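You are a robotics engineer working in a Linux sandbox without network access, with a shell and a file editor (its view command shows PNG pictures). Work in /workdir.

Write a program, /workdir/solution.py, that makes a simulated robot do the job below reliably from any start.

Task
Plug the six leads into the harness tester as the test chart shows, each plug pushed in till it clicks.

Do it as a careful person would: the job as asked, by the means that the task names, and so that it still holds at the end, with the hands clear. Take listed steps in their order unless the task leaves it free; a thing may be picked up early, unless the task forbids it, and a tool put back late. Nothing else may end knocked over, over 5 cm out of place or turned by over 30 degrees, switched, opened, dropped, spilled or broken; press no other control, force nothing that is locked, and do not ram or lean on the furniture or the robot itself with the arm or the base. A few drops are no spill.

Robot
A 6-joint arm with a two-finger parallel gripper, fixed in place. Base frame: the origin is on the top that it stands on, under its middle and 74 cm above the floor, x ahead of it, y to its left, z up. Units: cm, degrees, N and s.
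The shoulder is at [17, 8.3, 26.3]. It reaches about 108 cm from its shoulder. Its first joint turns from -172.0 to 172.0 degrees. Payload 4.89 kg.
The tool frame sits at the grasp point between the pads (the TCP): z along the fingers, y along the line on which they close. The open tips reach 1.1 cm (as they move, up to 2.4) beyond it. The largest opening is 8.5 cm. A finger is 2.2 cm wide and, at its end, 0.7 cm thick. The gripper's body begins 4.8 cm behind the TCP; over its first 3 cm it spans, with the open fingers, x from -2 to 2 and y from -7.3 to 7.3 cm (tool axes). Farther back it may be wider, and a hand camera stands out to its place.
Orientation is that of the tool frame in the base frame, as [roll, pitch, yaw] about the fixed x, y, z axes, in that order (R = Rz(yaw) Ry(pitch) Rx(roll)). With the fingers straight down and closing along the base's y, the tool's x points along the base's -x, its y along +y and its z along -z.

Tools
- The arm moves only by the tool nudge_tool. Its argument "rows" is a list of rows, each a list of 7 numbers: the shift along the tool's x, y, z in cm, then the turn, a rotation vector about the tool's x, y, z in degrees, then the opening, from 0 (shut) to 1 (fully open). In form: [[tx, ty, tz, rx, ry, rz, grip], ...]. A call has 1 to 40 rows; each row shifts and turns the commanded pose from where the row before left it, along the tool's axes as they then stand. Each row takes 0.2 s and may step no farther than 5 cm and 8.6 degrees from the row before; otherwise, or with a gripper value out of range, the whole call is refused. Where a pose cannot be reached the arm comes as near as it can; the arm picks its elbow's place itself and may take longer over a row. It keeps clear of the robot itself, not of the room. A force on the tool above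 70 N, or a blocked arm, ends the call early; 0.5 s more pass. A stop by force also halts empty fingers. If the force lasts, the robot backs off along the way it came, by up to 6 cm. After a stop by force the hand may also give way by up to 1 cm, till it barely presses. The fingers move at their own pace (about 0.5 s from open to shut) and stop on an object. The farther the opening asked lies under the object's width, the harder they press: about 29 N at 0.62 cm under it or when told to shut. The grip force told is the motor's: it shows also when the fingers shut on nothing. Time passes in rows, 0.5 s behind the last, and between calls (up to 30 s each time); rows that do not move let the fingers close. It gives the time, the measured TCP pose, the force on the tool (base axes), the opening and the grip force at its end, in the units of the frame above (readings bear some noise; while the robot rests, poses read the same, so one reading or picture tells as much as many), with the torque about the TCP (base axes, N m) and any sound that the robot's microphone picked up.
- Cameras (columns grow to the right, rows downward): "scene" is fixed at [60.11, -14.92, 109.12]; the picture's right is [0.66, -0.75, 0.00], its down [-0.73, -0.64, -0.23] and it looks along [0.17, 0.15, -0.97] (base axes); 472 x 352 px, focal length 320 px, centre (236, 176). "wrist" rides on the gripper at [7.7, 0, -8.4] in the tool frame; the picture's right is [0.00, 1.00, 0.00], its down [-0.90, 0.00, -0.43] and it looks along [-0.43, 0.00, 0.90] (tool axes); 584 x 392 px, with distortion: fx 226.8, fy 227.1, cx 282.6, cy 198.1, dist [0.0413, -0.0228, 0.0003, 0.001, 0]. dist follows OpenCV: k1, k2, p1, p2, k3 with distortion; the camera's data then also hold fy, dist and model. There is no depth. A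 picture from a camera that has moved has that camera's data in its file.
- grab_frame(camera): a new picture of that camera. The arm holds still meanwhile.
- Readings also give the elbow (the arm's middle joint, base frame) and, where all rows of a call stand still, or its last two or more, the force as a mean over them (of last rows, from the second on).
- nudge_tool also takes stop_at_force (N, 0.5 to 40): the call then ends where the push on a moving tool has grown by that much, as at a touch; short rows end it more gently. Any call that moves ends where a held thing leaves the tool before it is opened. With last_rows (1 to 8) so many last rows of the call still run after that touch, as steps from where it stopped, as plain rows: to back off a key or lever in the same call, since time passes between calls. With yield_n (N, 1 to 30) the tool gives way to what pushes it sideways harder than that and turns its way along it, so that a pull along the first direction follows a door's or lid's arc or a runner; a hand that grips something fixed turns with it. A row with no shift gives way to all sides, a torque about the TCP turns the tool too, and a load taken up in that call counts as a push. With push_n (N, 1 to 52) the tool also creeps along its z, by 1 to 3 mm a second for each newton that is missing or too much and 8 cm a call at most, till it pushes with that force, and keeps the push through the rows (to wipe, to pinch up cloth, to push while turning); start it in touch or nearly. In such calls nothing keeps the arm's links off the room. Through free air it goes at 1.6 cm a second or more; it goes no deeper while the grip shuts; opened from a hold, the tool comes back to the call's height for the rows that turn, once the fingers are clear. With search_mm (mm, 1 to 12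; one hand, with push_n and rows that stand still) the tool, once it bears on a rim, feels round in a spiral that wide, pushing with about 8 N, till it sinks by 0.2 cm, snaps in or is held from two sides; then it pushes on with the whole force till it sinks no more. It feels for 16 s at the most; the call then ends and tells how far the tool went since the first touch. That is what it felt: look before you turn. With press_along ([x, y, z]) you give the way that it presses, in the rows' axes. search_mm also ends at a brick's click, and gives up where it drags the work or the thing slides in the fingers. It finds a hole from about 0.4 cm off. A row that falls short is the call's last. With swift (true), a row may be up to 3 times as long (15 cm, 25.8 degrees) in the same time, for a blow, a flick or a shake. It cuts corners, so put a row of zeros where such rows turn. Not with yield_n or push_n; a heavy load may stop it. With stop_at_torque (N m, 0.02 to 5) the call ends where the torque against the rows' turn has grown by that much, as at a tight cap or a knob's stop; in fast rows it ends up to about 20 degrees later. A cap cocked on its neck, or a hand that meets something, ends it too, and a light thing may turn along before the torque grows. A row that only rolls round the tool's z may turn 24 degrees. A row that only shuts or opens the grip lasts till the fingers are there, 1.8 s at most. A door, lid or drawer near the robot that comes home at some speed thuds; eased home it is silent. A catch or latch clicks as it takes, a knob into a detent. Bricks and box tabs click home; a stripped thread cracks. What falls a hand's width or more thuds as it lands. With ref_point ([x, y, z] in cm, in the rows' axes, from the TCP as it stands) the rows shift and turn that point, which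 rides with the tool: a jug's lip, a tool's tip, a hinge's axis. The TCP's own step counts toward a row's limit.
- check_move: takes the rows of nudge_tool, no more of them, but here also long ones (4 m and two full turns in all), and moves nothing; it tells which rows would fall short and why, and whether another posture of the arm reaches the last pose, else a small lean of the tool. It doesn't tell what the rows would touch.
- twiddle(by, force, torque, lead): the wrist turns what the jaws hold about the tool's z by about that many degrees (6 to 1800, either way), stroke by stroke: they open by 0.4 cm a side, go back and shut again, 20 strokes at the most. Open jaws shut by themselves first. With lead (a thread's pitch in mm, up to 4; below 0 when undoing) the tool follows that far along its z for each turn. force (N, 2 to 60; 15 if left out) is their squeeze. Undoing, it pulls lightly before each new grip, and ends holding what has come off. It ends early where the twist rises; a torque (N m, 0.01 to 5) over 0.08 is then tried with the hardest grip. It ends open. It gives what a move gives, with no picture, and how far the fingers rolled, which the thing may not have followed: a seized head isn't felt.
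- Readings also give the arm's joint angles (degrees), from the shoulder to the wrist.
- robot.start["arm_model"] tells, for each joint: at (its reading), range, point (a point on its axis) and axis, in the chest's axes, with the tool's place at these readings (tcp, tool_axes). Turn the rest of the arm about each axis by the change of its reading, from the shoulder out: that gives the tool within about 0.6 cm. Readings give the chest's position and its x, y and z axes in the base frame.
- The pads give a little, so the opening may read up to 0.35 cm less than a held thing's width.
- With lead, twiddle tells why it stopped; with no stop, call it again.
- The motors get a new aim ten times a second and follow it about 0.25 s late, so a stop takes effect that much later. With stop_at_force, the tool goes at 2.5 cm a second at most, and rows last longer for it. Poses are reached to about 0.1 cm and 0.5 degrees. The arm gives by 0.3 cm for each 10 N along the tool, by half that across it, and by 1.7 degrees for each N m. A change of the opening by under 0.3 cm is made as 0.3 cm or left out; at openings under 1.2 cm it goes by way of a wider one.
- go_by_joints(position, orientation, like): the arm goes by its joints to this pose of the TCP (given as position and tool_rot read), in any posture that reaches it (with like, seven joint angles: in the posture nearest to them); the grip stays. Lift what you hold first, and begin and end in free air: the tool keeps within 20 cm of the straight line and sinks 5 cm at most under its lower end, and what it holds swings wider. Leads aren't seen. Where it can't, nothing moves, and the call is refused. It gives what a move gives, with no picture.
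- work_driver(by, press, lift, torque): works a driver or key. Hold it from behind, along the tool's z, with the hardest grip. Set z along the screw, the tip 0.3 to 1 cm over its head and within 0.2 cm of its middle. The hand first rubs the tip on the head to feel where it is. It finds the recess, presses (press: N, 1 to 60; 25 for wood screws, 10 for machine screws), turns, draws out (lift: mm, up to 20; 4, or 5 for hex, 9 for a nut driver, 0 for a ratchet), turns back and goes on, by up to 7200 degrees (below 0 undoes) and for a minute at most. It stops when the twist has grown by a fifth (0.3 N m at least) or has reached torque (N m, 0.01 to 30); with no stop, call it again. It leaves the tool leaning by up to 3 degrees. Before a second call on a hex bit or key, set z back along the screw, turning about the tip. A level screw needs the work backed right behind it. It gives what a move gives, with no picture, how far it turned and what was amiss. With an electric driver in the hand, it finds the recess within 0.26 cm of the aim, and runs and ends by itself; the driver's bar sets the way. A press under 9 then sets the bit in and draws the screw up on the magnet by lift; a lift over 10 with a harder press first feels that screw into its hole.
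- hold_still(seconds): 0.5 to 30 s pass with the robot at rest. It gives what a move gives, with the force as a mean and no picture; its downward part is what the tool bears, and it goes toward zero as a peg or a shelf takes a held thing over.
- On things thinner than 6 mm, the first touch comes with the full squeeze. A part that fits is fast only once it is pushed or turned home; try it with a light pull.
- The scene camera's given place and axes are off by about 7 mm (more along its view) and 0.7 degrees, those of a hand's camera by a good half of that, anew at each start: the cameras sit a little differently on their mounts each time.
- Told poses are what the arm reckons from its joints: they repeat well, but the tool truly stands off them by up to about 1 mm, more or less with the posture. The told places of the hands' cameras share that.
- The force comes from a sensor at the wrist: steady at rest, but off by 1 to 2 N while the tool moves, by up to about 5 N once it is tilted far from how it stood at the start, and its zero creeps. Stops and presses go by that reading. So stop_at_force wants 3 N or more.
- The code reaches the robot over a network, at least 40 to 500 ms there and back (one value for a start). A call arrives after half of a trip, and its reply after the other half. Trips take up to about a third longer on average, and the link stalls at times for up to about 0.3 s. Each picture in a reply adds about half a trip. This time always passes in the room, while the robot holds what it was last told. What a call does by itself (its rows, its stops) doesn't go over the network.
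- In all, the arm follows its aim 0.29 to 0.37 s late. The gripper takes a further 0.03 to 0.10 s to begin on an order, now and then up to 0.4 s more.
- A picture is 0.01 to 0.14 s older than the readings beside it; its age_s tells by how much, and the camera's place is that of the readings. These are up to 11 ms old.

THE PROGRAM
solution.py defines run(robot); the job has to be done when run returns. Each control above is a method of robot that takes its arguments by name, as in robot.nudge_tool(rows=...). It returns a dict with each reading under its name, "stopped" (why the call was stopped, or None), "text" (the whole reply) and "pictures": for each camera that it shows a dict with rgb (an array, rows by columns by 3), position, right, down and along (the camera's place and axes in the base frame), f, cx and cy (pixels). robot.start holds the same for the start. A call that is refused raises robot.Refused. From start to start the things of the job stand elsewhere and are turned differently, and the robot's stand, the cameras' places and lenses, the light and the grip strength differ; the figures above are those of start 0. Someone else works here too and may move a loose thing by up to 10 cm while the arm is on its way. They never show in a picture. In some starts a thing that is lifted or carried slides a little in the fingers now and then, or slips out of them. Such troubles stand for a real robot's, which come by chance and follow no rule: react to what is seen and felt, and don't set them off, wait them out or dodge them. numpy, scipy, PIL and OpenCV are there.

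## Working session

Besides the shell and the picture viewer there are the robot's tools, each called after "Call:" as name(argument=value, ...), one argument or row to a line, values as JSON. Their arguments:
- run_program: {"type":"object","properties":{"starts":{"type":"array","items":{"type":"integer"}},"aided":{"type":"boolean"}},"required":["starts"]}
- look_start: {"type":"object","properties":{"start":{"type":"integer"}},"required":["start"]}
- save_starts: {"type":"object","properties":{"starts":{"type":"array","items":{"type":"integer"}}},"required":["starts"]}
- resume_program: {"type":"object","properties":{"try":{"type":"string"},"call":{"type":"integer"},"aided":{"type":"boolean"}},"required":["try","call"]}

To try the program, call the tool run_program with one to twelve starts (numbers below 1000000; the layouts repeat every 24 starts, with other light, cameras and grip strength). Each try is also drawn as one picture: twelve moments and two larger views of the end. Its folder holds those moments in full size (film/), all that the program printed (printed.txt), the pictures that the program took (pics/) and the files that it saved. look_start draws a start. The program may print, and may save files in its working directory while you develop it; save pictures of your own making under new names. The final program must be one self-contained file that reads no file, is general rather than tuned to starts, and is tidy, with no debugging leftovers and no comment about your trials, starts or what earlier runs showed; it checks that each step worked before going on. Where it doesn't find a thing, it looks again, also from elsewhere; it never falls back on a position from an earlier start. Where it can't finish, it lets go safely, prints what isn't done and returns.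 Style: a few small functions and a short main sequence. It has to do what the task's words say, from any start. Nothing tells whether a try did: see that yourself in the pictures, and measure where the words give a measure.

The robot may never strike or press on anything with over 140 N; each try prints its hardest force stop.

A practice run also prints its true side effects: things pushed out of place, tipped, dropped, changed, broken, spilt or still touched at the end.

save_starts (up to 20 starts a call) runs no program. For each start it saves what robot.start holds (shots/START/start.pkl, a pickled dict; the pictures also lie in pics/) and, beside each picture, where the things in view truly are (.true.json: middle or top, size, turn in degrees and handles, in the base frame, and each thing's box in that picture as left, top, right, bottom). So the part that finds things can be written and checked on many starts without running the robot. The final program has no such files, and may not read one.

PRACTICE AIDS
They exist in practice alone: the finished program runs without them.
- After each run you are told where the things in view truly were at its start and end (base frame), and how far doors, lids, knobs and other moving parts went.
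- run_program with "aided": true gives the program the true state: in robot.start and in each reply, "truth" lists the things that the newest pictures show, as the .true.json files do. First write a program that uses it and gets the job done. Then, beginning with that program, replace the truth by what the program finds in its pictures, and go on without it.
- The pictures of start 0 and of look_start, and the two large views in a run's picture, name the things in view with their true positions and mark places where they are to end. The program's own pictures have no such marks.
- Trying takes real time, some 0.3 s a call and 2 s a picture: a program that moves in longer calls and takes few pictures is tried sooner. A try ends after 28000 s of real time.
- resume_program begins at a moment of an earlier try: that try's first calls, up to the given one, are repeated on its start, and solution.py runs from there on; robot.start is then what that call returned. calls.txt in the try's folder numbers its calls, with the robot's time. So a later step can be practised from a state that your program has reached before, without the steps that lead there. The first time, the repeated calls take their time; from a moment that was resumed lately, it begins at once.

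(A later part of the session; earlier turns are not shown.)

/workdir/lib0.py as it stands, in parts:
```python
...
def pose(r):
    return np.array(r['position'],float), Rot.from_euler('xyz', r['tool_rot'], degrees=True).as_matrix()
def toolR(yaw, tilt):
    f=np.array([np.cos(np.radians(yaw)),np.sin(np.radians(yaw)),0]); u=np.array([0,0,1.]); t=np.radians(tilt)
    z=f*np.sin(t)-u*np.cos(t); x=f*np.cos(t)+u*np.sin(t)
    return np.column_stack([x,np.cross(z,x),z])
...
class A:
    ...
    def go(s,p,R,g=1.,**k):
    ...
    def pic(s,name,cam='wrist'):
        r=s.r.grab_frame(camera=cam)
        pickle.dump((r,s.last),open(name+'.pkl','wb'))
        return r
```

View /workdir/tmp/a.png

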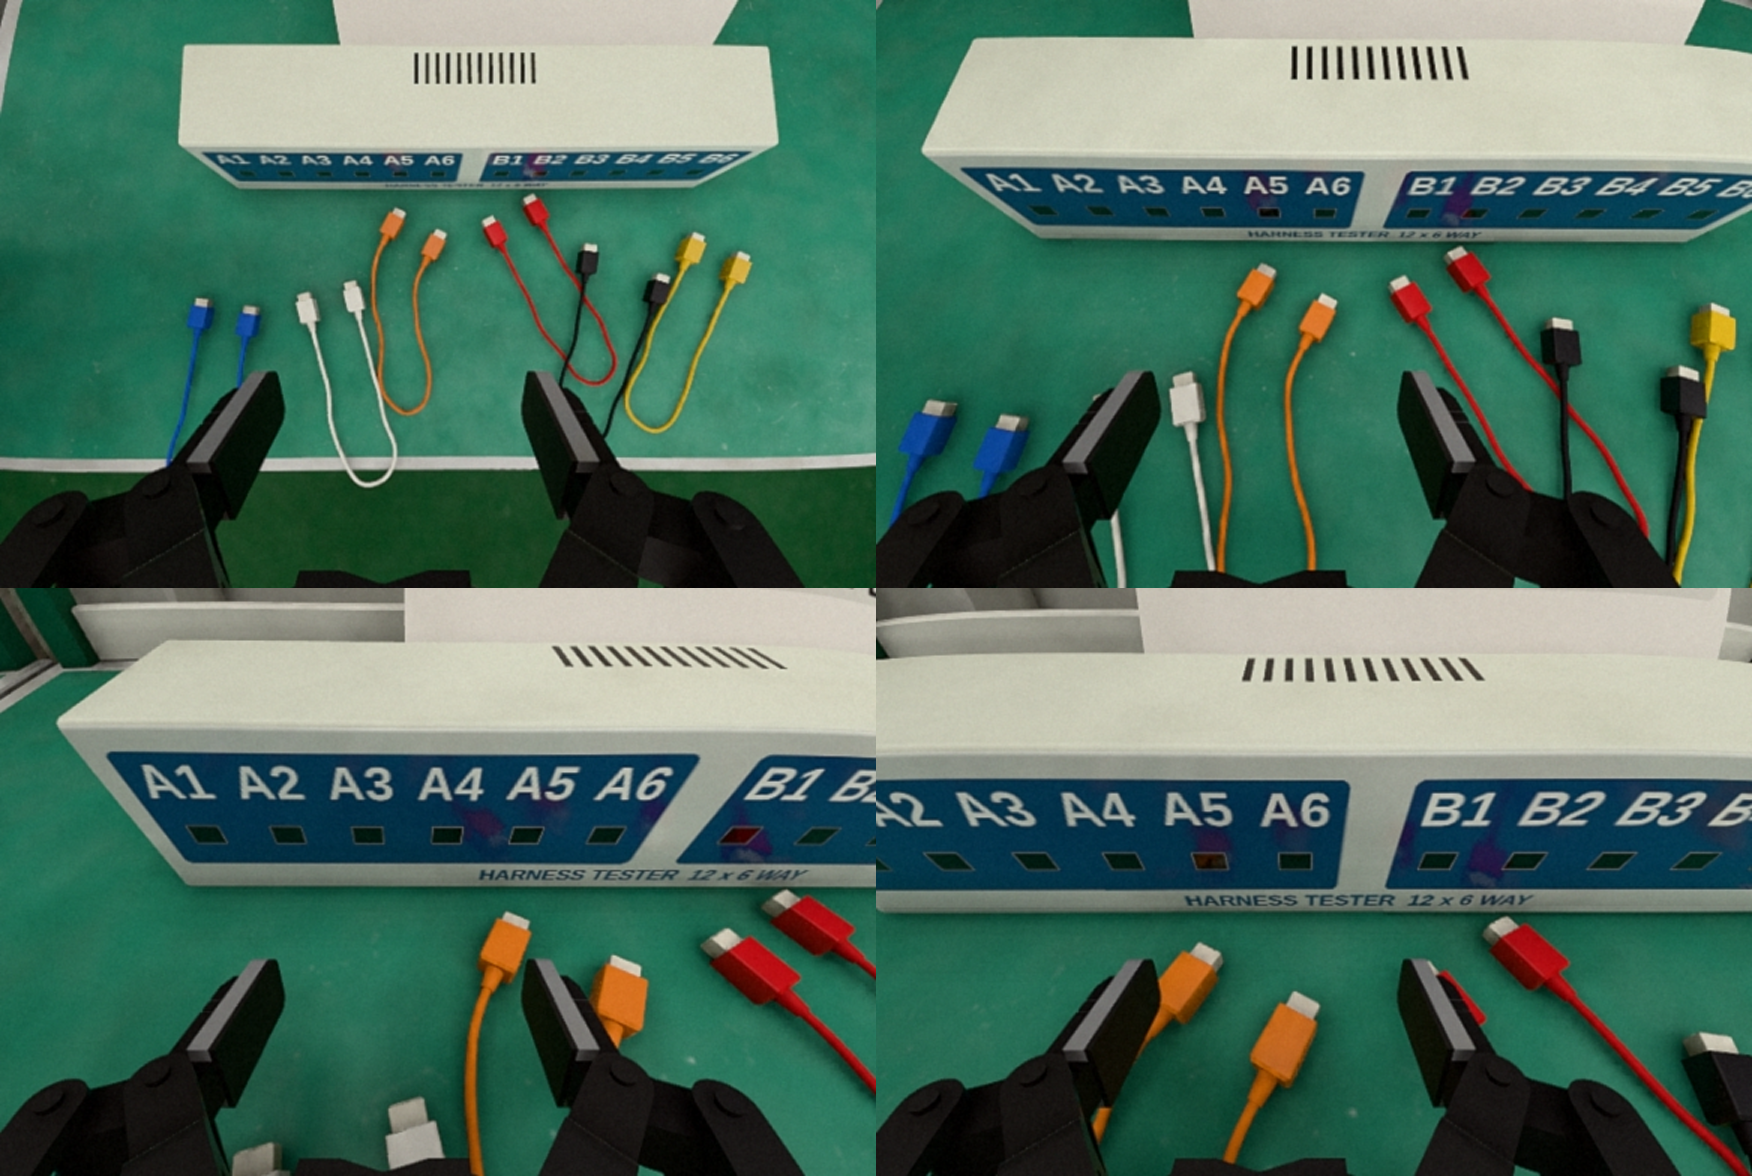

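View /workdir/tmp/b.png

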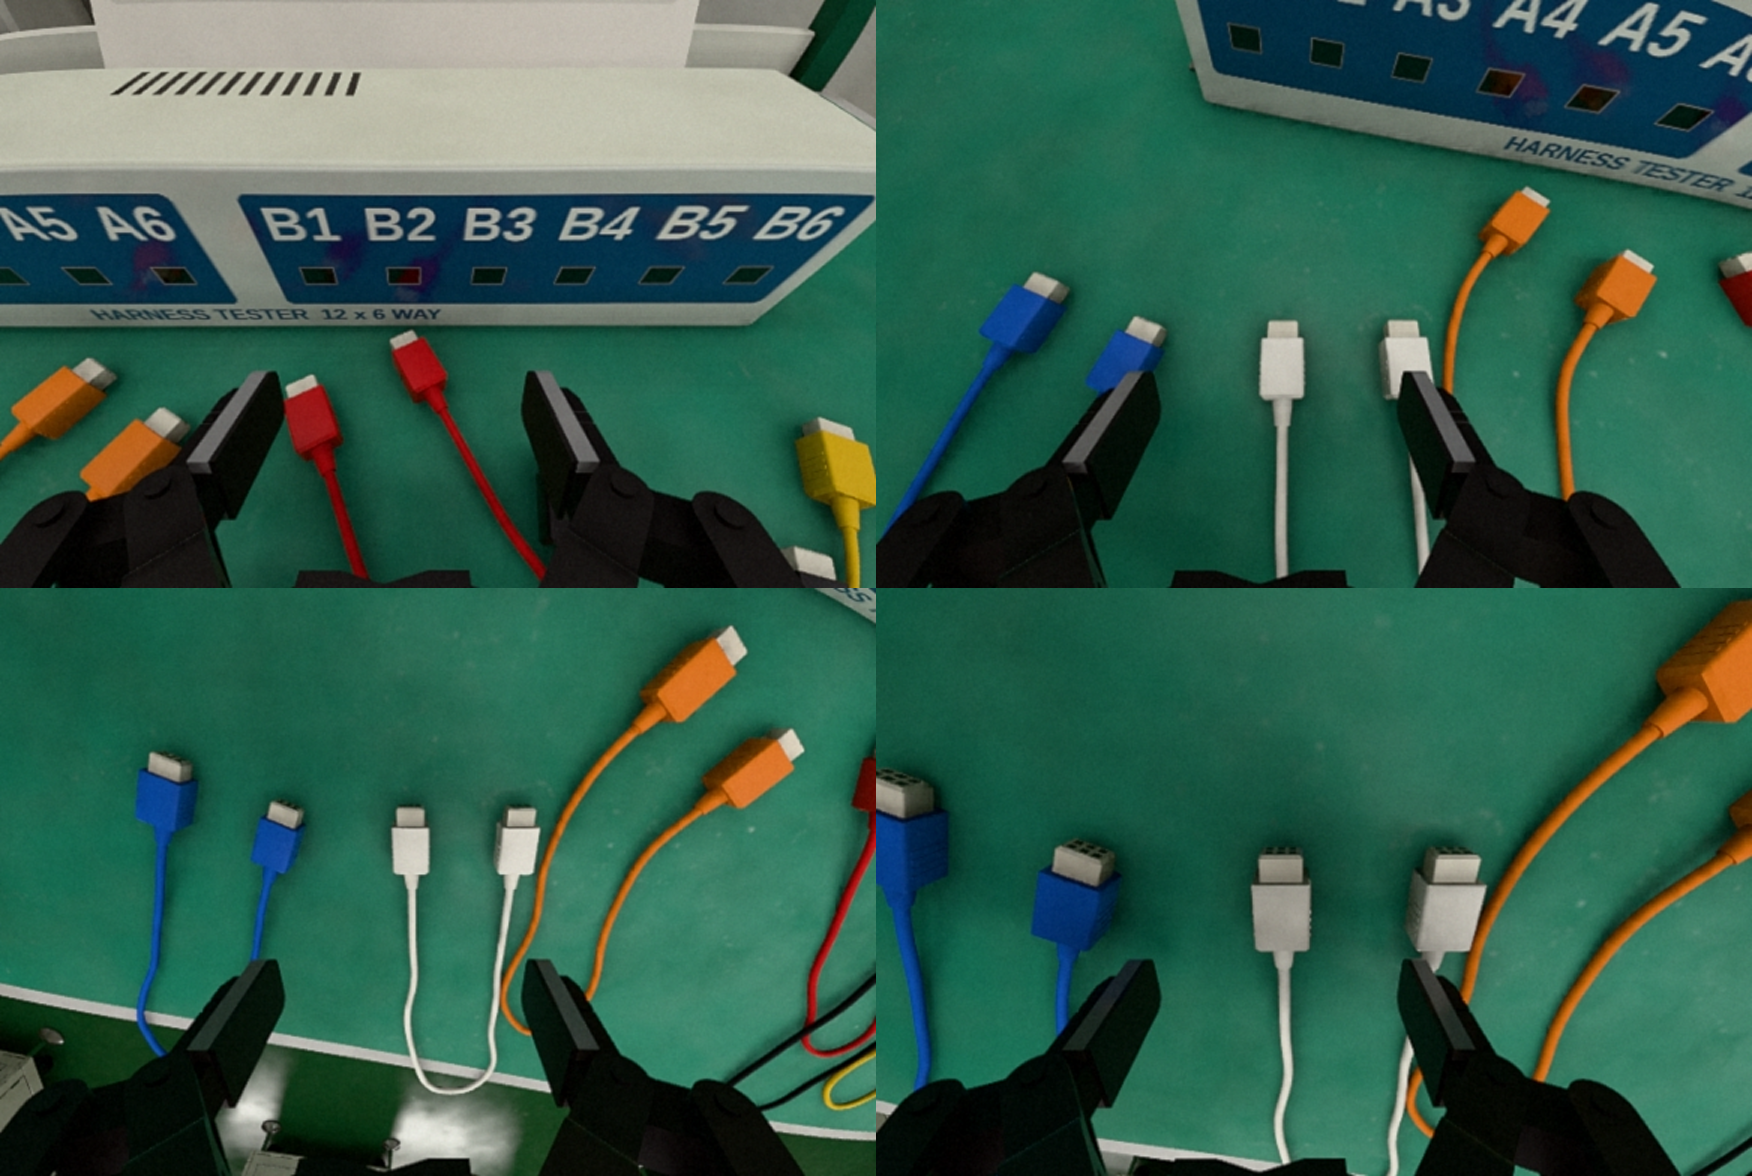

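```bash
cd /workdir; cat > geo0.py <<'E'
import pickle,cv2,numpy as np
from scipy.optimize import least_squares
from scipy.spatial.transform import Rotation as Rot
from scipy.ndimage import map_coordinates
V={}
for n in ['v0','v1','v2','v3','v4','v5','v6','v7']:
    r,l=pickle.load(open(f'runs/004_start0/{n}.pkl','rb')); V[n]=r['pictures']['wrist']
def proj(p,X,d=np.zeros(6)):
    R=np.column_stack([p['right'],p['down'],p['along']]); c=p['position']+R@d[:3]; R=R@Rot.from_rotvec(d[3:]).as_matrix()
    q=(X-c)@R; x=q[...,0]/q[...,2]; y=q[...,1]/q[...,2]; k1,k2,p1,p2,k3=p['dist']; r2=x*x+y*y
    s=1+k1*r2+k2*r2*r2
    return np.stack([p['f']*(x*s+2*p1*x*y+p2*(r2+2*x*x))+p['cx'],p['fy']*(y*s+p1*(r2+2*y*y)+2*p2*x*y)+p['cy']],-1)
if __name__=='__main__':
    obs={'v1':{0:(1043-876,210),1:(1100-876,211),2:(1157-876,212),3:(1213-876,212),4:(1269-876,213),5:(1325-876,213),6:(1417-876,213),7:(1474-876,213),8:(1532-876,214),9:(1589-876,214),10:(1647-876,214),11:(1702-876,215)},
    'v2':{0:(206,834-588),1:(288,835-588),2:(368,835-588),3:(447,835-588),4:(526,835-588),5:(607,835-588),6:(741,835-588),7:(819,836-588)},
    'v3':{1:(950-876,861-588),2:(1035-876,861-588),3:(1122-876,861-588),4:(1209-876,861-588),5:(1295-876,861-588),6:(1437-876,861-588),7:(1524-876,861-588),8:(1611-876,861-588),9:(1696-876,861-588)},
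    'v4':{4:(85,275),5:(172,275),6:(317,275),7:(403,275),8:(488,275),9:(574,275),10:(661,275),11:(747,275)},
    'v5':{0:(1245-876,38),1:(1327-876,52),2:(1412-876,68),3:(1501-876,83),4:(1591-876,99),5:(1684-876,117)}}
    def pts(x):
        u=np.array([np.cos(x[2]),np.sin(x[2]),0]); s=np.array([-(x[5]+x[4]*(5-i)) for i in range(6)]+[x[5]+x[4]*i for i in range(6)])
        return np.array([x[0],x[1],x[3]])+s[:,None]*u
    def res(x):
        P=pts(x);o=[]
        for n,d in obs.items():
            for i,uv in d.items(): o+=list(proj(V[n],P[i],x[6:])-((np.array(uv)+.5)/1.5-.5))
        return np.r_[o,x[6:9]/.4*.3,x[9:]/.007*.3]
    s=least_squares(res,np.r_[74,20,0,3,3.6,3,np.zeros(6)]); print(s.x.round(3),np.std(s.fun))
    x=s.x;u=np.array([np.cos(x[2]),np.sin(x[2]),0])
    a,b=np.meshgrid(np.arange(-27,27,.03),np.arange(11,-1,-.03)); X=np.array([x[0],x[1],0])+a[...,None]*u+b[...,None]*[0,0,1]
    out=[]
    for n in ['v2','v3','v4']:
        uv=proj(V[n],X,x[6:]).astype('f4'); out.append(cv2.remap(V[n]['rgb'][...,::-1],uv[...,0],uv[...,1],cv2.INTER_CUBIC))
    cv2.imwrite('tmp/a.png',np.vstack(out))
E
python3 geo0.py
```

```text
[ 7.5897e+01  1.9185e+01  1.0000e-03  4.7940e+00  4.1910e+00  3.4930e+00
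  5.8800e-01 -4.1600e-01 -2.9100e-01 -3.0000e-03  3.0000e-03 -2.0000e-03] 0.31130448153293644
```

View /workdir/tmp/a.png

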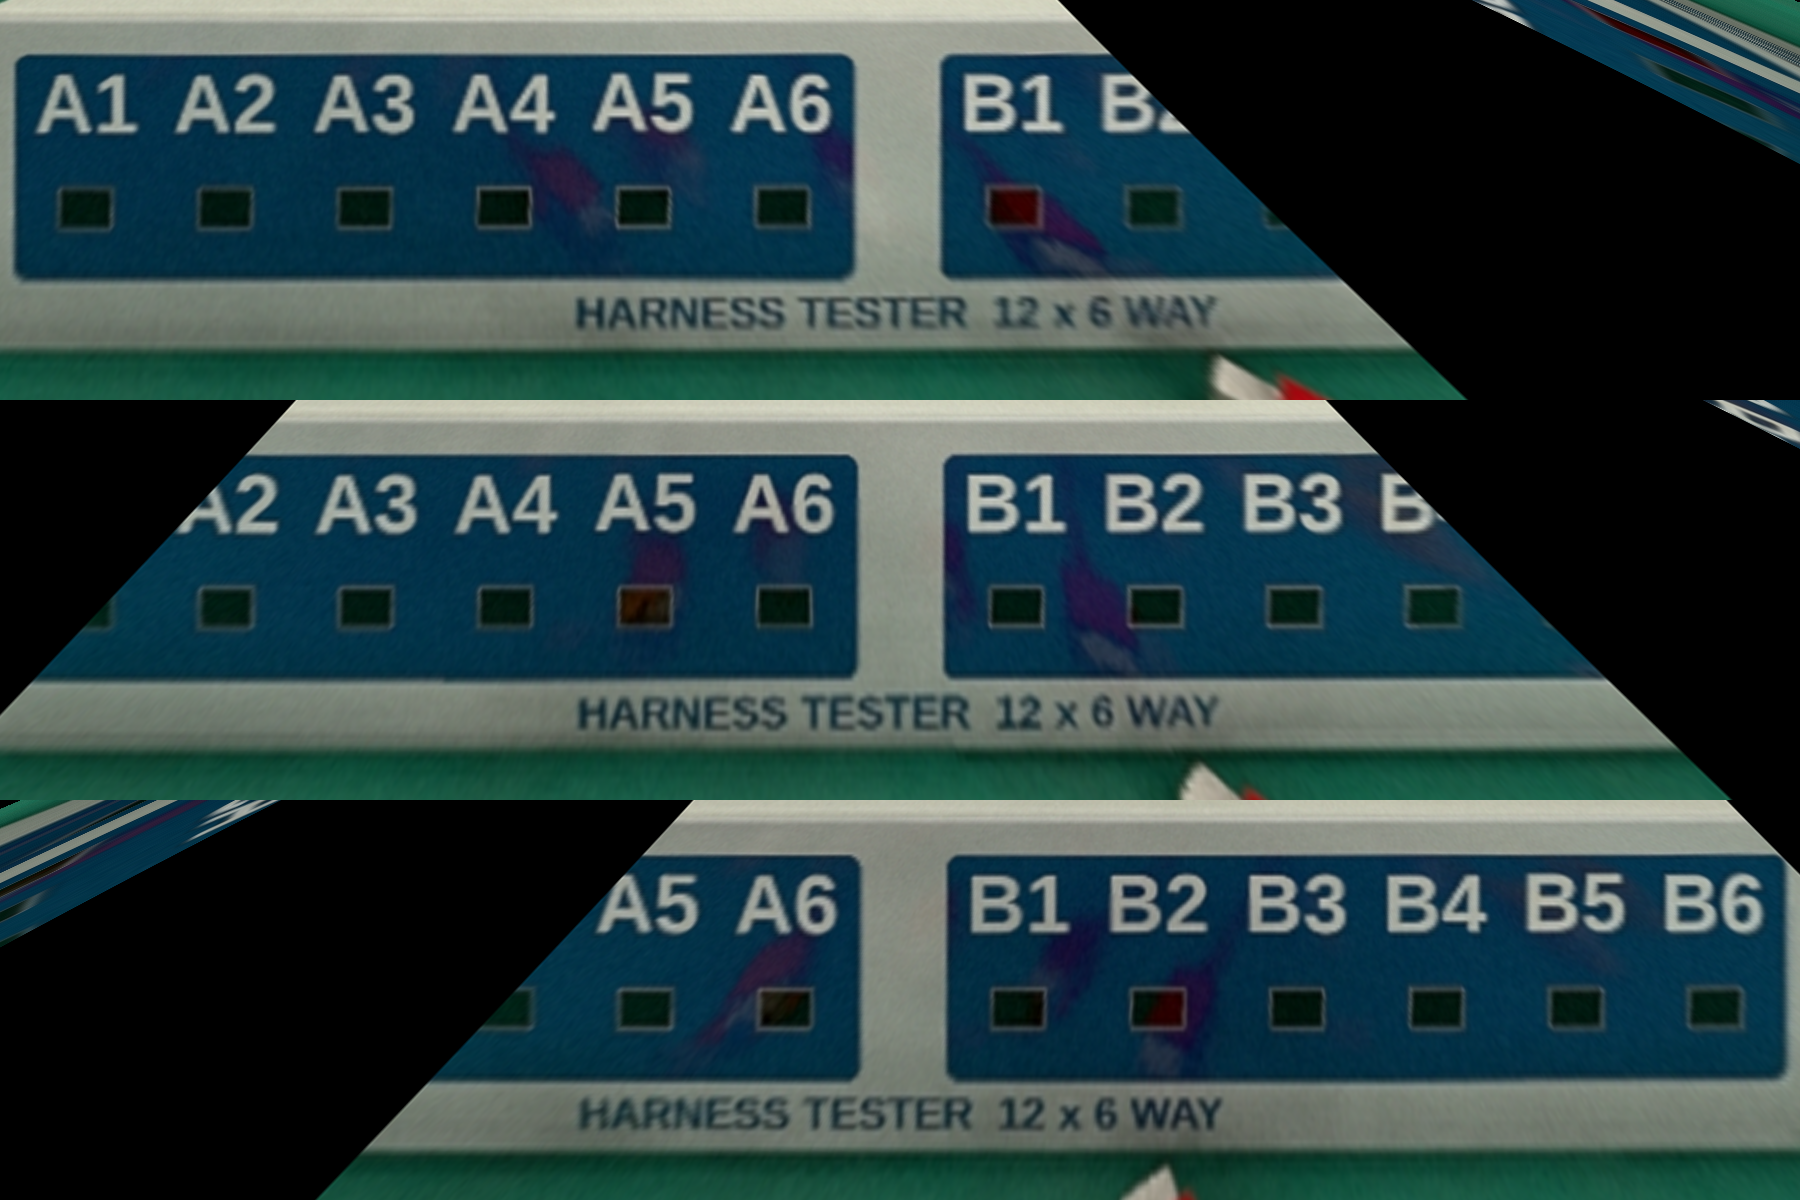

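```bash
cd /workdir; cat lib0.py > solution.py; cat >> solution.py <<'E'
def run(robot):
    t0=time.time()
    a=A(robot)
    T=30
    a.go([60,-10,35],toolR(180,0))
    a.go([53,8,12],toolR(90,T),g=1.9/8.5)
    a.go([53,8,4],toolR(90,T),g=1.9/8.5)
    r=a.go([53,8,1.5],toolR(90,T),g=1.9/8.5,stop_at_force=4,step=.15); print(r['text'])
    print(robot.hold_still(seconds=.5)['text'])
    a.go([53,8,6],toolR(90,T),g=3.2/8.5)
    R=toolR(104,T); f=np.array([np.cos(np.radians(104)),np.sin(np.radians(104)),0])
    c=np.array([57.2,4.3,0.])+0.1*f
    low=2.4*R[:,2]-1.1*R[:,0]
    p=c-0.6*f+[0,0,.25]-low
    a.go(p+[0,0,4],R,g=3.2/8.5); a.pic('g0')
    a.go(p,R,g=3.2/8.5); a.pic('g1')
    r=a.last=robot.nudge_tool(rows=[[0,0,0,0,0,0,0]]); print(r['text']); a.pic('g2')
    a.go(p+[0,0,4],R,g=0); r=a.pic('g3'); print([t for t in r['truth'] if 'white' in t['name']])
    off=R.T@(p-(np.array([57.2,4.3,0.8])+2.3*f))
    R=toolR(90,T)
    s=np.array([75.9-3.5-2*4.2,19.19,4.4])
    a.go(s+[0,-6,0]+R@off,R,g=0); r=a.pic('g4'); print([t for t in r['truth'] if 'white' in t['name']])
    a.go(s+[0,-1,0]+R@off,R,g=0); r=a.pic('g5'); print([t for t in r['truth'] if 'white' in t['name']])
    r=a.go(s+[0,1.5,0]+R@off,R,g=0,stop_at_force=5,step=.15); print(r['text']); r=a.pic('g6'); print([t for t in r['truth'] if 'white' in t['name']])
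    r=robot.nudge_tool(rows=[[0,0,0,0,0,0,0]]*3,push_n=20,search_mm=4,press_along=list(R.T@[0,1,0])); a.last=r; print(r['text'])
    r=a.pic('g7'); print([t for t in r['truth'] if 'white' in t['name']])
    r=a.last=robot.nudge_tool(rows=[[0,0,0,0,0,0,3/8.5]]); print(r['text'])
    p,R=pose(r); a.go(p+[0,-2,5],R,g=3/8.5)
    r=a.pic('g8'); print([t for t in r['truth'] if 'white' in t['name']])
    print('wall',time.time()-t0)
E
```

```text
(no output)
```

Call:
run_program(
  starts=[0],
  aided=true,
)

```text
start 0: the program ran to its end; ended at 39 s after 25 calls; force stops 0; side effects: none; picture: runs/005_start0/film.png
truly, at the start (base frame, cm): red lead middle [87.7, 4.2, 0.3]; red plug middle [79.6, 13.5, 0.8], turned 27.0 degrees; red plug middle [84.5, 16.2, 0.8], turned 28.0 degrees; blue lead middle [45.6, -8.7, 0.3]; blue plug middle [44.7, 3.7, 0.8], turned -9.0 degrees; blue plug middle [50.3, 2.8, 0.8], turned -9.0 degrees; yellow lead middle [100.0, -0.8, 0.3]; yellow plug middle [102.4, 11.4, 0.8], turned -24.0 degrees; yellow plug middle [107.5, 9.1, 0.8], turned -24.0 degrees; white lead middle [62.9, -6.7, 0.3]; white plug middle [57.2, 4.3, 0.8], turned 14.0 degrees; white plug middle [62.7, 5.7, 0.8], turned 14.0 degrees; orange lead middle [68.0, 1.7, 0.3]; orange plug middle [67.0, 14.6, 0.8], turned -28.0 degrees; orange plug middle [72.0, 11.9, 0.8], turned -28.0 degrees; black lead middle [90.7, -3.2, 0.4]
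truly, at the end (base frame, cm): red lead middle [87.7, 4.2, 0.3]; red plug middle [79.6, 13.5, 0.8], turned 27.0 degrees; red plug middle [84.5, 16.2, 0.8], turned 28.0 degrees; blue lead middle [45.6, -8.7, 0.3]; blue plug middle [44.7, 3.7, 0.8], turned -9.0 degrees; yellow lead middle [100.0, -0.8, 0.3]; yellow plug middle [102.4, 11.4, 0.8], turned -24.0 degrees; yellow plug middle [107.5, 9.1, 0.8], turned -24.0 degrees; white lead middle [62.6, 5.6, 1.5]; white plug middle [64.1, 18.0, 4.7], turned 0.0 degrees; white plug middle [63.5, 16.5, 0.8], turned 7.0 degrees; orange lead middle [68.0, 1.7, 0.3]; orange plug middle [67.0, 14.6, 0.8], turned -28.0 degrees; orange plug middle [72.0, 11.9, 0.8], turned -28.0 degrees; black lead middle [90.7, -3.2, 0.4]; black plug middle [90.4, 10.1, 0.8], turned -9.0 degrees
l got
[{'name': 'white lead', 'centre': [62.7, 4.4, 1.4], 'corners': [[64.0, 15.1, 4.4], [64.0, 15.1, 4.4], [59.2, -3.0, 0.5], [63.1, -3.8, 0.2]], 'top_z': 4.4}, {'name': 'white plug', 'centre': [64.0, 17.2, 4.4], 'size': [1.9, 1.6, 4.6], 'yaw': 0.0, 'tilt': 90, 'foot_top_z': [3.6, 5.2]}, {'name': 'white plug', 'centre': [63.2, 14.8, 0.8], 'size': [1.9, 1.6, 4.6], 'yaw': 9.0, 'tilt': 90, 'foot_top_z': [0.0, 1.6]}]
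clock: 34.4
position: [64.13, 17.4, 6.79]
tool_rot: [179.9, -27.1, 90.0]
wrist_force: [-0.4, -3.0, -0.7]
mean force: [-0.32, -9.34, 0.4]
torque: [0.14, -0.01, 0.06]
grip_width: 1.89
grasp_force: 29.1
joint angles: [-7.0, 35.1, 0.0, 110.0, 141.6, 63.1, 82.2]
elbow: [30.32, -2.3, 61.08]
joints allow a turn about the tool's z of: [90.0, -250.0]
the tool went since the first touch: [0.11, 0.91, 0.33]
chest position: [-0.01, 0.01, 26.29]
chest axes: [[1.0, 0.0002, 0.0], [-0.0002, 1.0, 0.0], [0.0, 0.0, 1.0]]
heard: snap
stopped in row 3: it sank and bears again, or is held from two sides; the commanded pose is now the measured one
[{'name': 'white lead', 'centre': [62.6, 5.6, 1.5], 'corners': [[64.1, 15.9, 4.8], [64.1, 15.9, 4.8], [58.7, -1.4, 0.6], [62.5, -2.6, 0.2]], 'top_z': 4.9}, {'name': 'white plug', 'centre': [64.1, 18.0, 4.7], 'size': [1.9, 1.6, 4.6], 'yaw': 0.0, 'tilt': 87, 'foot_top_z': [3.8, 5.6]}, {'name': 'white plug', 'centre': [63.5, 16.5, 0.8], 'size': [1.9, 1.6, 4.6], 'yaw': 7.0, 'tilt': 90, 'foot_top_z': [0.0, 1.6]}]
clock: 36.4
position: [64.13, 17.4, 6.79]
tool_rot: [179.9, -27.1, 90.0]
wrist_force: [-0.3, -0.9, -0.1]
mean force: [-0.36, -0.94, -0.32]
torque: [0.12, -0.02, 0.04]
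grip_width: 3.0
grasp_force: 0.1
joint angles: [-7.0, 35.1, 0.0, 110.0, 141.6, 63.1, 82.2]
elbow: [30.32, -2.3, 61.08]
joints allow a turn about the tool's z of: [90.0, -250.0]
chest position: [-0.01, -0.0, 26.29]
chest axes: [[1.0, 0.0, 0.0], [0.0, 1.0, 0.0], [0.0, 0.0, 1.0]]
go [64.13 15.4  11.79] err [-0.02  0.04 -0.05] [ 0.   -0.09 -0.05] None [] F [-0.4, 0.1, -0.3] g 3.0 0.2 t 37.9 [-9.0, 29.1, 0.0, 109.4, 134.1, 63.2, 80.0]
[{'name': 'white lead', 'centre': [62.6, 5.6, 1.5], 'corners': [[64.1, 15.9, 4.8], [64.1, 15.9, 4.8], [58.7, -1.4, 0.6], [62.5, -2.6, 0.2]], 'top_z': 4.8}, {'name': 'white plug', 'centre': [64.1, 18.0, 4.7], 'size': [1.9, 1.6, 4.6], 'yaw': 0.0, 'tilt': 87, 'foot_top_z': [3.8, 5.6]}, {'name': 'white plug', 'centre': [63.5, 16.5, 0.8], 'size': [1.9, 1.6, 4.6], 'yaw': 7.0, 'tilt': 90, 'foot_top_z': [0.0, 1.6]}]
wall 18.657541275024414
```

```bash
cd /workdir; grep -v -E '^(chest|elbow|joint|\[\{)' runs/005_start0/printed.txt | cut -c1-200 | head -60; grep -E '^\[\{' runs/005_start0/printed.txt | sed 's/.*top_z.: [0-9.]*}, {.name.: .white plug//' | cut -c1-200;  python3 -c "
import pickle,cv2,numpy as np
ims=[]
for n in ['g0','g2','g3','g4','g5','g8']:
    r,l=pickle.load(open(f'runs/005_start0/{n}.pkl','rb'))
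    ims.append(r['pictures']['wrist']['rgb'][...,::-1])
cv2.imwrite('tmp/a.png',np.vstack([np.hstack(ims[:3]),np.hstack(ims[3:])]))
"
```

```text
go [ 60. -10.  35.] err [-0.03  0.01  0.  ] [-0.2  0.1  0. ] None [] F [-0.1, -0.4, -0.2] g 8.52 0.1 t 2.0 [-24.5, 7.0, 0.0, 96.7, 103.7, 90.2, -24.5]
go [53.  8. 12.] err [0.14 0.1  0.07] [ 0.1  -0.09  0.15] None [] F [-0.2, -0.5, 0.3] g 1.92 0.1 t 5.5 [-21.4, 17.3, 0.0, 126.9, 132.4, 62.1, 65.5]
go [53.  8.  4.] err [-0.05 -0.02 -0.02] [ 0.2  -0.09 -0.25] None [] F [-0.4, -0.4, -0.5] g 1.92 0.1 t 6.9 [-21.6, 29.3, 0.0, 128.9, 146.3, 62.1, 65.6]
go [53.   8.   1.5] err [-0.07 -0.02  1.14] [ 0.1  -0.09 -0.25] stopped in row 11: the force on the tool changed by as much as was asked; the commanded pose now lies on the row's line, as far along as
clock: 10.1
position: [52.93, 7.98, 2.64]
tool_rot: [179.9, -30.1, 89.8]
wrist_force: [-0.1, -0.9, 0.3]
torque: [0.09, 0.0, 0.05]
grip_width: 1.92
grasp_force: 0.0
stopped in row 11: the force on the tool changed by as much as was asked; the commanded pose now lies on the row's line, as far along as the tool got
clock: 11.5
position: [52.92, 7.98, 2.64]
tool_rot: [179.8, -30.1, 89.8]
wrist_force: [-0.4, -0.6, 0.5]
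mean force: [-0.16, -0.6, 0.28]
torque: [0.05, -0.04, 0.02]
grip_width: 1.92
grasp_force: 0.2
go [53.  8.  6.] err [0.03 0.04 0.02] [-0.2   0.17  0.2 ] None [] F [-0.1, -0.7, -0.4] g 3.2 0.0 t 13.3 [-21.3, 26.1, 0.0, 128.3, 142.4, 62.5, 65.6]
go [57.38  3.57  6.88] err [-0.04 -0.04  0.03] [ 0.16 -0.23 -0.05] None [] F [-0.3, -0.3, -0.3] g 3.2 0.0 t 14.8 [-22.8, 29.8, 0.0, 115.0, 125.9, 66.2, 49.1]
go [57.38  3.57  2.88] err [-0.04  0.06 -0.04] [0.11 0.38 0.  ] None [] F [-0.3, 0.2, 0.3] g 3.2 0.0 t 16.6 [-22.6, 35.1, 0.0, 115.0, 130.7, 66.4, 49.4]
clock: 18.7
position: [57.36, 3.62, 2.85]
tool_rot: [-179.6, -30.1, 103.7]
wrist_force: [-0.3, -0.2, 0.0]
mean force: [-0.3, 0.01, 0.19]
torque: [0.02, 0.02, 0.03]
grip_width: 1.92
grasp_force: 28.8
go [57.38  3.57  6.88] err [-0.02 -0.01 -0.04] [-0.03 -0.28 -0.05] None [] F [0.1, -0.6, -0.4] g 1.92 28.4 t 20.6 [-22.7, 29.9, 0.0, 115.1, 126.2, 66.3, 49.3]
go [64.   10.14  6.48] err [0.04 0.11 0.01] [-0.   0.   0.2] None [] F [-0.3, -0.6, -0.3] g 1.92 29.1 t 22.8 [-15.2, 34.9, 0.0, 110.4, 136.5, 61.2, 72.4]
go [64.   15.14  6.48] err [ 0.01 -0.1   0.03] [-0.1 -0.   0.3] None [] F [-0.4, -0.7, -0.5] g 1.89 28.5 t 24.9 [-10.4, 35.4, 0.0, 110.5, 139.8, 60.6, 77.8]
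go [64.   17.64  6.48] err [ 0.02 -1.17 -0.04] [-0.  -0.  -0.2] stopped in row 14: the force on the tool changed by as much as was asked; the commanded pose now lies on the row's line, as far along as
clock: 29.2
position: [64.02, 16.47, 6.44]
tool_rot: [180.0, -30.0, 89.8]
wrist_force: [0.0, -1.5, -0.5]
torque: [0.1, 0.02, 0.04]
grip_width: 1.89
grasp_force: 28.7
stopped in row 14: the force on the tool changed by as much as was asked; the commanded pose now lies on the row's line, as far along as the tool got
clock: 34.4
position: [64.13, 17.4, 6.79]
tool_rot: [179.9, -27.1, 90.0]
wrist_force: [-0.4, -3.0, -0.7]
mean force: [-0.32, -9.34, 0.4]
torque: [0.14, -0.01, 0.06]
grip_width: 1.89
grasp_force: 29.1
the tool went since the first touch: [0.11, 0.91, 0.33]
heard: snap
stopped in row 3: it sank and bears again, or is held from two sides; the commanded pose is now the measured one
clock: 36.4
position: [64.13, 17.4, 6.79]
tool_rot: [179.9, -27.1, 90.0]
wrist_force: [-0.3, -0.9, -0.1]
mean force: [-0.36, -0.94, -0.32]
torque: [0.12, -0.02, 0.04]
', 'centre': [57.2, 4.3, 4.8], 'size': [1.9, 1.6, 4.6], 'yaw': 14.0, 'tilt': 90, 'foot_top_z': [4.0, 5.6]}, {'name': 'white plug', 'centre': [62.7, 5.7, 0.8], 'size': [1.9, 1.6, 4.6], 'yaw': 14.0, 'ti
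', 'centre': [64.0, 11.0, 4.5], 'size': [1.9, 1.6, 4.6], 'yaw': 0.0, 'tilt': 90, 'foot_top_z': [3.6, 5.3]}, {'name': 'white plug', 'centre': [63.6, 10.2, 0.8], 'size': [1.9, 1.6, 4.6], 'yaw': 9.0, 'ti
', 'centre': [63.9, 15.8, 4.4], 'size': [1.9, 1.6, 4.6], 'yaw': 0.0, 'tilt': 90, 'foot_top_z': [3.6, 5.2]}, {'name': 'white plug', 'centre': [63.2, 14.6, 0.8], 'size': [1.9, 1.6, 4.6], 'yaw': 9.0, 'ti
', 'centre': [64.0, 17.2, 4.4], 'size': [1.9, 1.6, 4.6], 'yaw': 0.0, 'tilt': 90, 'foot_top_z': [3.6, 5.2]}, {'name': 'white plug', 'centre': [63.2, 14.8, 0.8], 'size': [1.9, 1.6, 4.6], 'yaw': 9.0, 'ti
', 'centre': [64.1, 18.0, 4.7], 'size': [1.9, 1.6, 4.6], 'yaw': 0.0, 'tilt': 87, 'foot_top_z': [3.8, 5.6]}, {'name': 'white plug', 'centre': [63.5, 16.5, 0.8], 'size': [1.9, 1.6, 4.6], 'yaw': 7.0, 'ti
', 'centre': [64.1, 18.0, 4.7], 'size': [1.9, 1.6, 4.6], 'yaw': 0.0, 'tilt': 87, 'foot_top_z': [3.8, 5.6]}, {'name': 'white plug', 'centre': [63.5, 16.5, 0.8], 'size': [1.9, 1.6, 4.6], 'yaw': 7.0, 'ti
```

View /workdir/tmp/a.png

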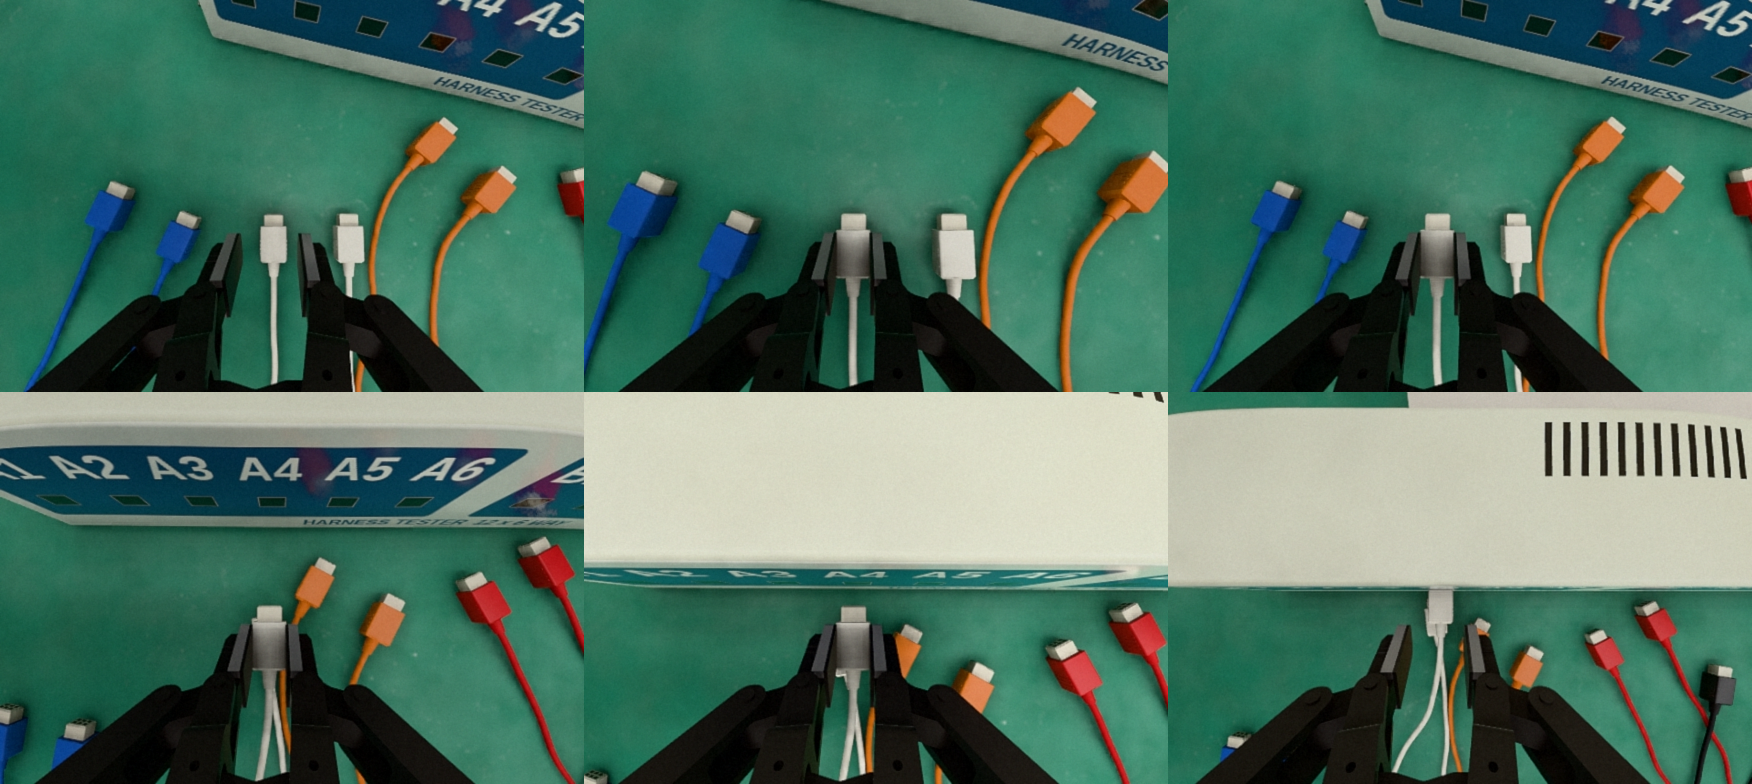

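```bash
cd /workdir
cat lib0.py > solution.py; cat >> solution.py <<'E'
def run(robot):
    a=A(robot)
    T=30
    def show(n):
        r=a.pic(n,'scene'); a.pic(n+'w'); print('   ',n,[(t['centre'],t.get('yaw'),t.get('tilt')) for t in r['truth'] if 'blue' in t['name']], robot.hold_still(seconds=.5)['wrist_force'])
    a.go([50,-10,35],toolR(180,0))
    a.go([45,4,12],toolR(81,T),g=3.2/8.5)
    R=toolR(81,T); f=np.array([np.cos(np.radians(81)),np.sin(np.radians(81)),0])
    c=np.array([44.7,3.7,0.])+0.1*f
    low=2.4*R[:,2]-1.1*R[:,0]
    p=c-0.6*f+[0,0,.25]-low
    a.go(p,R,g=3.2/8.5)
    a.last=robot.nudge_tool(rows=[[0,0,0,0,0,0,0]])
    a.go(p+[0,0,1],R,g=0)
    a.go(p+[-10,0,1],R,g=0,step=2); show('a')
    a.go(p+[-20,0,1],R,g=0,step=2); show('b')
    a.go(p+[-20,10,1],R,g=0,step=2); show('c')
    a.go(p+[-20,10,0],R,g=0,step=2)
    a.last=robot.nudge_tool(rows=[[0,0,0,0,0,0,3.2/8.5]]); show('d')
    a.last=robot.nudge_tool(rows=[[0,0,0,0,0,0,0]])
    a.go(p+[-20,10,1],R,g=0,step=2)
    a.go(p+[0,0,1],R,g=0,step=2); show('e')
    a.go(p+[0,0,10],R,g=0,step=2); show('f')
    a.go(p+[0,0,20],R,g=0,step=2); show('g')
    a.go(p+[0,15,20],R,g=0,step=2); show('h')
    a.go(p+[0,15,4],R,g=0,step=2); show('i')
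E

```

```text
(no output)
```

Call:
run_program(
  starts=[0],
  aided=true,
)

```text
start 0: the program ran to its end; ended at 56 s after 44 calls; force stops 1, the hardest at 70 N; side effects: none; picture: runs/006_start0/film.png
truly, at the start (base frame, cm): red lead middle [87.7, 4.2, 0.3]; red plug middle [79.6, 13.5, 0.8], turned 27.0 degrees; red plug middle [84.5, 16.2, 0.8], turned 28.0 degrees; blue lead middle [45.6, -8.7, 0.3]; blue plug middle [44.7, 3.7, 0.8], turned -9.0 degrees; blue plug middle [50.3, 2.8, 0.8], turned -9.0 degrees; yellow lead middle [100.0, -0.8, 0.3]; yellow plug middle [102.4, 11.4, 0.8], turned -24.0 degrees; yellow plug middle [107.5, 9.1, 0.8], turned -24.0 degrees; white lead middle [62.9, -6.7, 0.3]; white plug middle [57.2, 4.3, 0.8], turned 14.0 degrees; white plug middle [62.7, 5.7, 0.8], turned 14.0 degrees; orange lead middle [68.0, 1.7, 0.3]; orange plug middle [67.0, 14.6, 0.8], turned -28.0 degrees; orange plug middle [72.0, 11.9, 0.8], turned -28.0 degrees; black lead middle [90.7, -3.2, 0.4]
truly, at the end (base frame, cm): red lead middle [87.7, 4.2, 0.3]; red plug middle [79.6, 13.5, 0.8], turned 27.0 degrees; red plug middle [84.5, 16.2, 0.8], turned 28.0 degrees; blue lead middle [41.2, -8.0, 0.3]; blue plug middle [34.9, 4.4, 0.8], turned 9.0 degrees; blue plug middle [50.2, 2.8, 0.8], turned -23.0 degrees; yellow lead middle [100.0, -0.8, 0.3]; yellow plug middle [102.4, 11.4, 0.8], turned -24.0 degrees; yellow plug middle [107.5, 9.1, 0.8], turned -24.0 degrees; white lead middle [62.9, -6.7, 0.3]; white plug middle [57.2, 4.3, 0.8], turned 14.0 degrees; white plug middle [62.7, 5.7, 0.8], turned 14.0 degrees; orange lead middle [68.0, 1.7, 0.3]; orange plug middle [67.0, 14.6, 0.8], turned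 -28.0 degrees; orange plug middle [72.0, 11.9, 0.8], turned -28.0 degrees; black lead middle [90.7, -3.2, 0.4]
 3.88] err [9.67 0.02 0.06] [-0.1   0.02  0.  ] None [] F [0.2, -0.3, -0.7] g 1.92 29.1 t 16.3 [-47.5, 15.3, 0.0, 159.1, 154.7, 67.0, 47.5]
    b [([40.5, -8.2, 0.5], None, None), ([34.4, 3.7, 1.9], -9.0, 91), ([50.2, 2.8, 0.8], -22.0, 90)] [0.1, -0.4, -0.6]
go [24.58 12.96  3.88] err [ 9.68 -9.98  0.06] [-0.1   0.02  0.  ] None [] F [0.3, -0.4, -0.8] g 1.92 28.6 t 20.3 [-47.5, 15.3, 0.0, 159.1, 154.7, 67.0, 47.5]
    c [([40.5, -8.2, 0.5], None, None), ([34.4, 3.7, 1.9], -9.0, 91), ([50.2, 2.8, 0.8], -22.0, 90)] [0.1, 0.0, -0.6]
go [24.58 12.96  2.88] err [ 9.68 -9.98  1.06] [-0.1   0.02  0.  ] None [] F [0.3, -0.2, -0.5] g 1.92 28.9 t 24.2 [-47.5, 15.3, 0.0, 159.1, 154.7, 67.0, 47.5]
    d [([41.0, -8.2, 0.3], None, None), ([34.3, 4.0, 0.8], 11.0, 90), ([50.2, 2.8, 0.8], -23.0, 90)] [0.0, -0.2, -0.4]
go [24.58 12.96  3.88] err [  9.7  -10.11   0.31] [-0.42 -0.11 -0.5 ] None [] F [0.2, -5.2, 11.2] g 0.0 19.3 t 31.0 [-47.7, 14.4, 0.0, 159.4, 154.5, 67.0, 47.8]
go [44.58  2.96  3.88] err [-9.59 -0.01  0.31] [-0.44  0.42 -0.3 ] stopped in row 3: the force on the tool passed its limit at 70 N (the readings are from after the stop); the commanded pose is now the measured one [] F [0.0, -0.9, 0.6] g 0.0 22.8 t 32.3 [-46.0, 14.9, 0.0, 158.0, 153.9, 66.9, 49.6]
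    e [([41.2, -8.0, 0.3], None, None), ([34.9, 4.4, 0.8], 9.0, 90), ([50.2, 2.8, 0.8], -23.0, 90)] [0.0, -0.4, -0.8]
go [44.58  2.96 12.88] err [-0.02 -0.08  0.05] [-0.3   0.05 -0.4 ] None [] F [-0.5, -0.4, -0.9] g 0.0 23.6 t 37.4 [-34.6, 4.5, 0.0, 141.0, 131.9, 63.3, 61.5]
    f [([41.2, -8.0, 0.3], None, None), ([34.9, 4.4, 0.8], 9.0, 90), ([50.2, 2.8, 0.8], -23.0, 90)] [-0.5, -0.5, -0.8]
go [44.58  2.96 22.88] err [-0.05 -0.   -0.06] [ 0.05 -0.36  0.1 ] None [] F [-0.4, -0.6, -1.2] g 0.0 24.0 t 42.1 [-34.7, -9.4, 0.0, 133.6, 110.3, 63.0, 60.7]
    g [([41.2, -8.0, 0.3], None, None), ([34.9, 4.4, 0.8], 9.0, 90), ([50.2, 2.8, 0.8], -23.0, 90)] [-0.5, -0.7, -0.9]
go [44.58 17.96 22.88] err [ 0.03 -0.02  0.16] [0.24 0.23 0.25] None [] F [-0.2, -0.7, -0.3] g 0.0 23.4 t 47.5 [-12.0, -8.3, 0.0, 136.1, 125.7, 59.9, 86.3]
    h [([41.2, -8.0, 0.3], None, None), ([34.9, 4.4, 0.8], 9.0, 90), ([50.2, 2.8, 0.8], -23.0, 90)] [-0.3, -0.5, -0.2]
go [44.58 17.96  6.88] err [-0.06 -0.   -0.05] [-0.09  0.1  -0.15] None [] F [-0.1, -0.5, -0.1] g 0.0 23.5 t 53.0 [-11.8, 20.6, 0.0, 145.1, 164.2, 60.1, 87.0]
    i [([41.2, -8.0, 0.3], None, None), ([34.9, 4.4, 0.8], 9.0, 90), ([50.2, 2.8, 0.8], -23.0, 90)] [0.0, -0.2, -0.1]
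```

```bash
cd /workdir; D=$(ls -d runs/*_start0 | tail -1); grep '^    ' $D/printed.txt; python3 -c "
import pickle,cv2,numpy as np
ims=[]
for n in 'abcdefghi':
    r,l=pickle.load(open(f'$D/{n}w.pkl','rb'))
    ims.append(r['pictures']['wrist']['rgb'][...,::-1])
    r,l=pickle.load(open(f'$D/{n}.pkl','rb'))
    ims[-1]=np.hstack([cv2.resize(ims[-1],(380,255),interpolation=cv2.INTER_AREA),cv2.resize(r['pictures']['scene']['rgb'][152:352,60:260,::-1],(255,255))])
cv2.imwrite('tmp/a.png',np.vstack([np.hstack(ims[i:i+3]) for i in (0,3,6)]))
"
```

```text
    a [([40.6, -8.2, 0.5], None, None), ([34.7, 3.7, 1.9], -9.0, 90), ([50.2, 2.8, 0.8], -22.0, 90)] [0.5, -0.5, -0.6]
    b [([40.5, -8.2, 0.5], None, None), ([34.4, 3.7, 1.9], -9.0, 91), ([50.2, 2.8, 0.8], -22.0, 90)] [0.1, -0.4, -0.6]
    c [([40.5, -8.2, 0.5], None, None), ([34.4, 3.7, 1.9], -9.0, 91), ([50.2, 2.8, 0.8], -22.0, 90)] [0.1, 0.0, -0.6]
    d [([41.0, -8.2, 0.3], None, None), ([34.3, 4.0, 0.8], 11.0, 90), ([50.2, 2.8, 0.8], -23.0, 90)] [0.0, -0.2, -0.4]
    e [([41.2, -8.0, 0.3], None, None), ([34.9, 4.4, 0.8], 9.0, 90), ([50.2, 2.8, 0.8], -23.0, 90)] [0.0, -0.4, -0.8]
    f [([41.2, -8.0, 0.3], None, None), ([34.9, 4.4, 0.8], 9.0, 90), ([50.2, 2.8, 0.8], -23.0, 90)] [-0.5, -0.5, -0.8]
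    g [([41.2, -8.0, 0.3], None, None), ([34.9, 4.4, 0.8], 9.0, 90), ([50.2, 2.8, 0.8], -23.0, 90)] [-0.5, -0.7, -0.9]
    h [([41.2, -8.0, 0.3], None, None), ([34.9, 4.4, 0.8], 9.0, 90), ([50.2, 2.8, 0.8], -23.0, 90)] [-0.3, -0.5, -0.2]
    i [([41.2, -8.0, 0.3], None, None), ([34.9, 4.4, 0.8], 9.0, 90), ([50.2, 2.8, 0.8], -23.0, 90)] [0.0, -0.2, -0.1]
```

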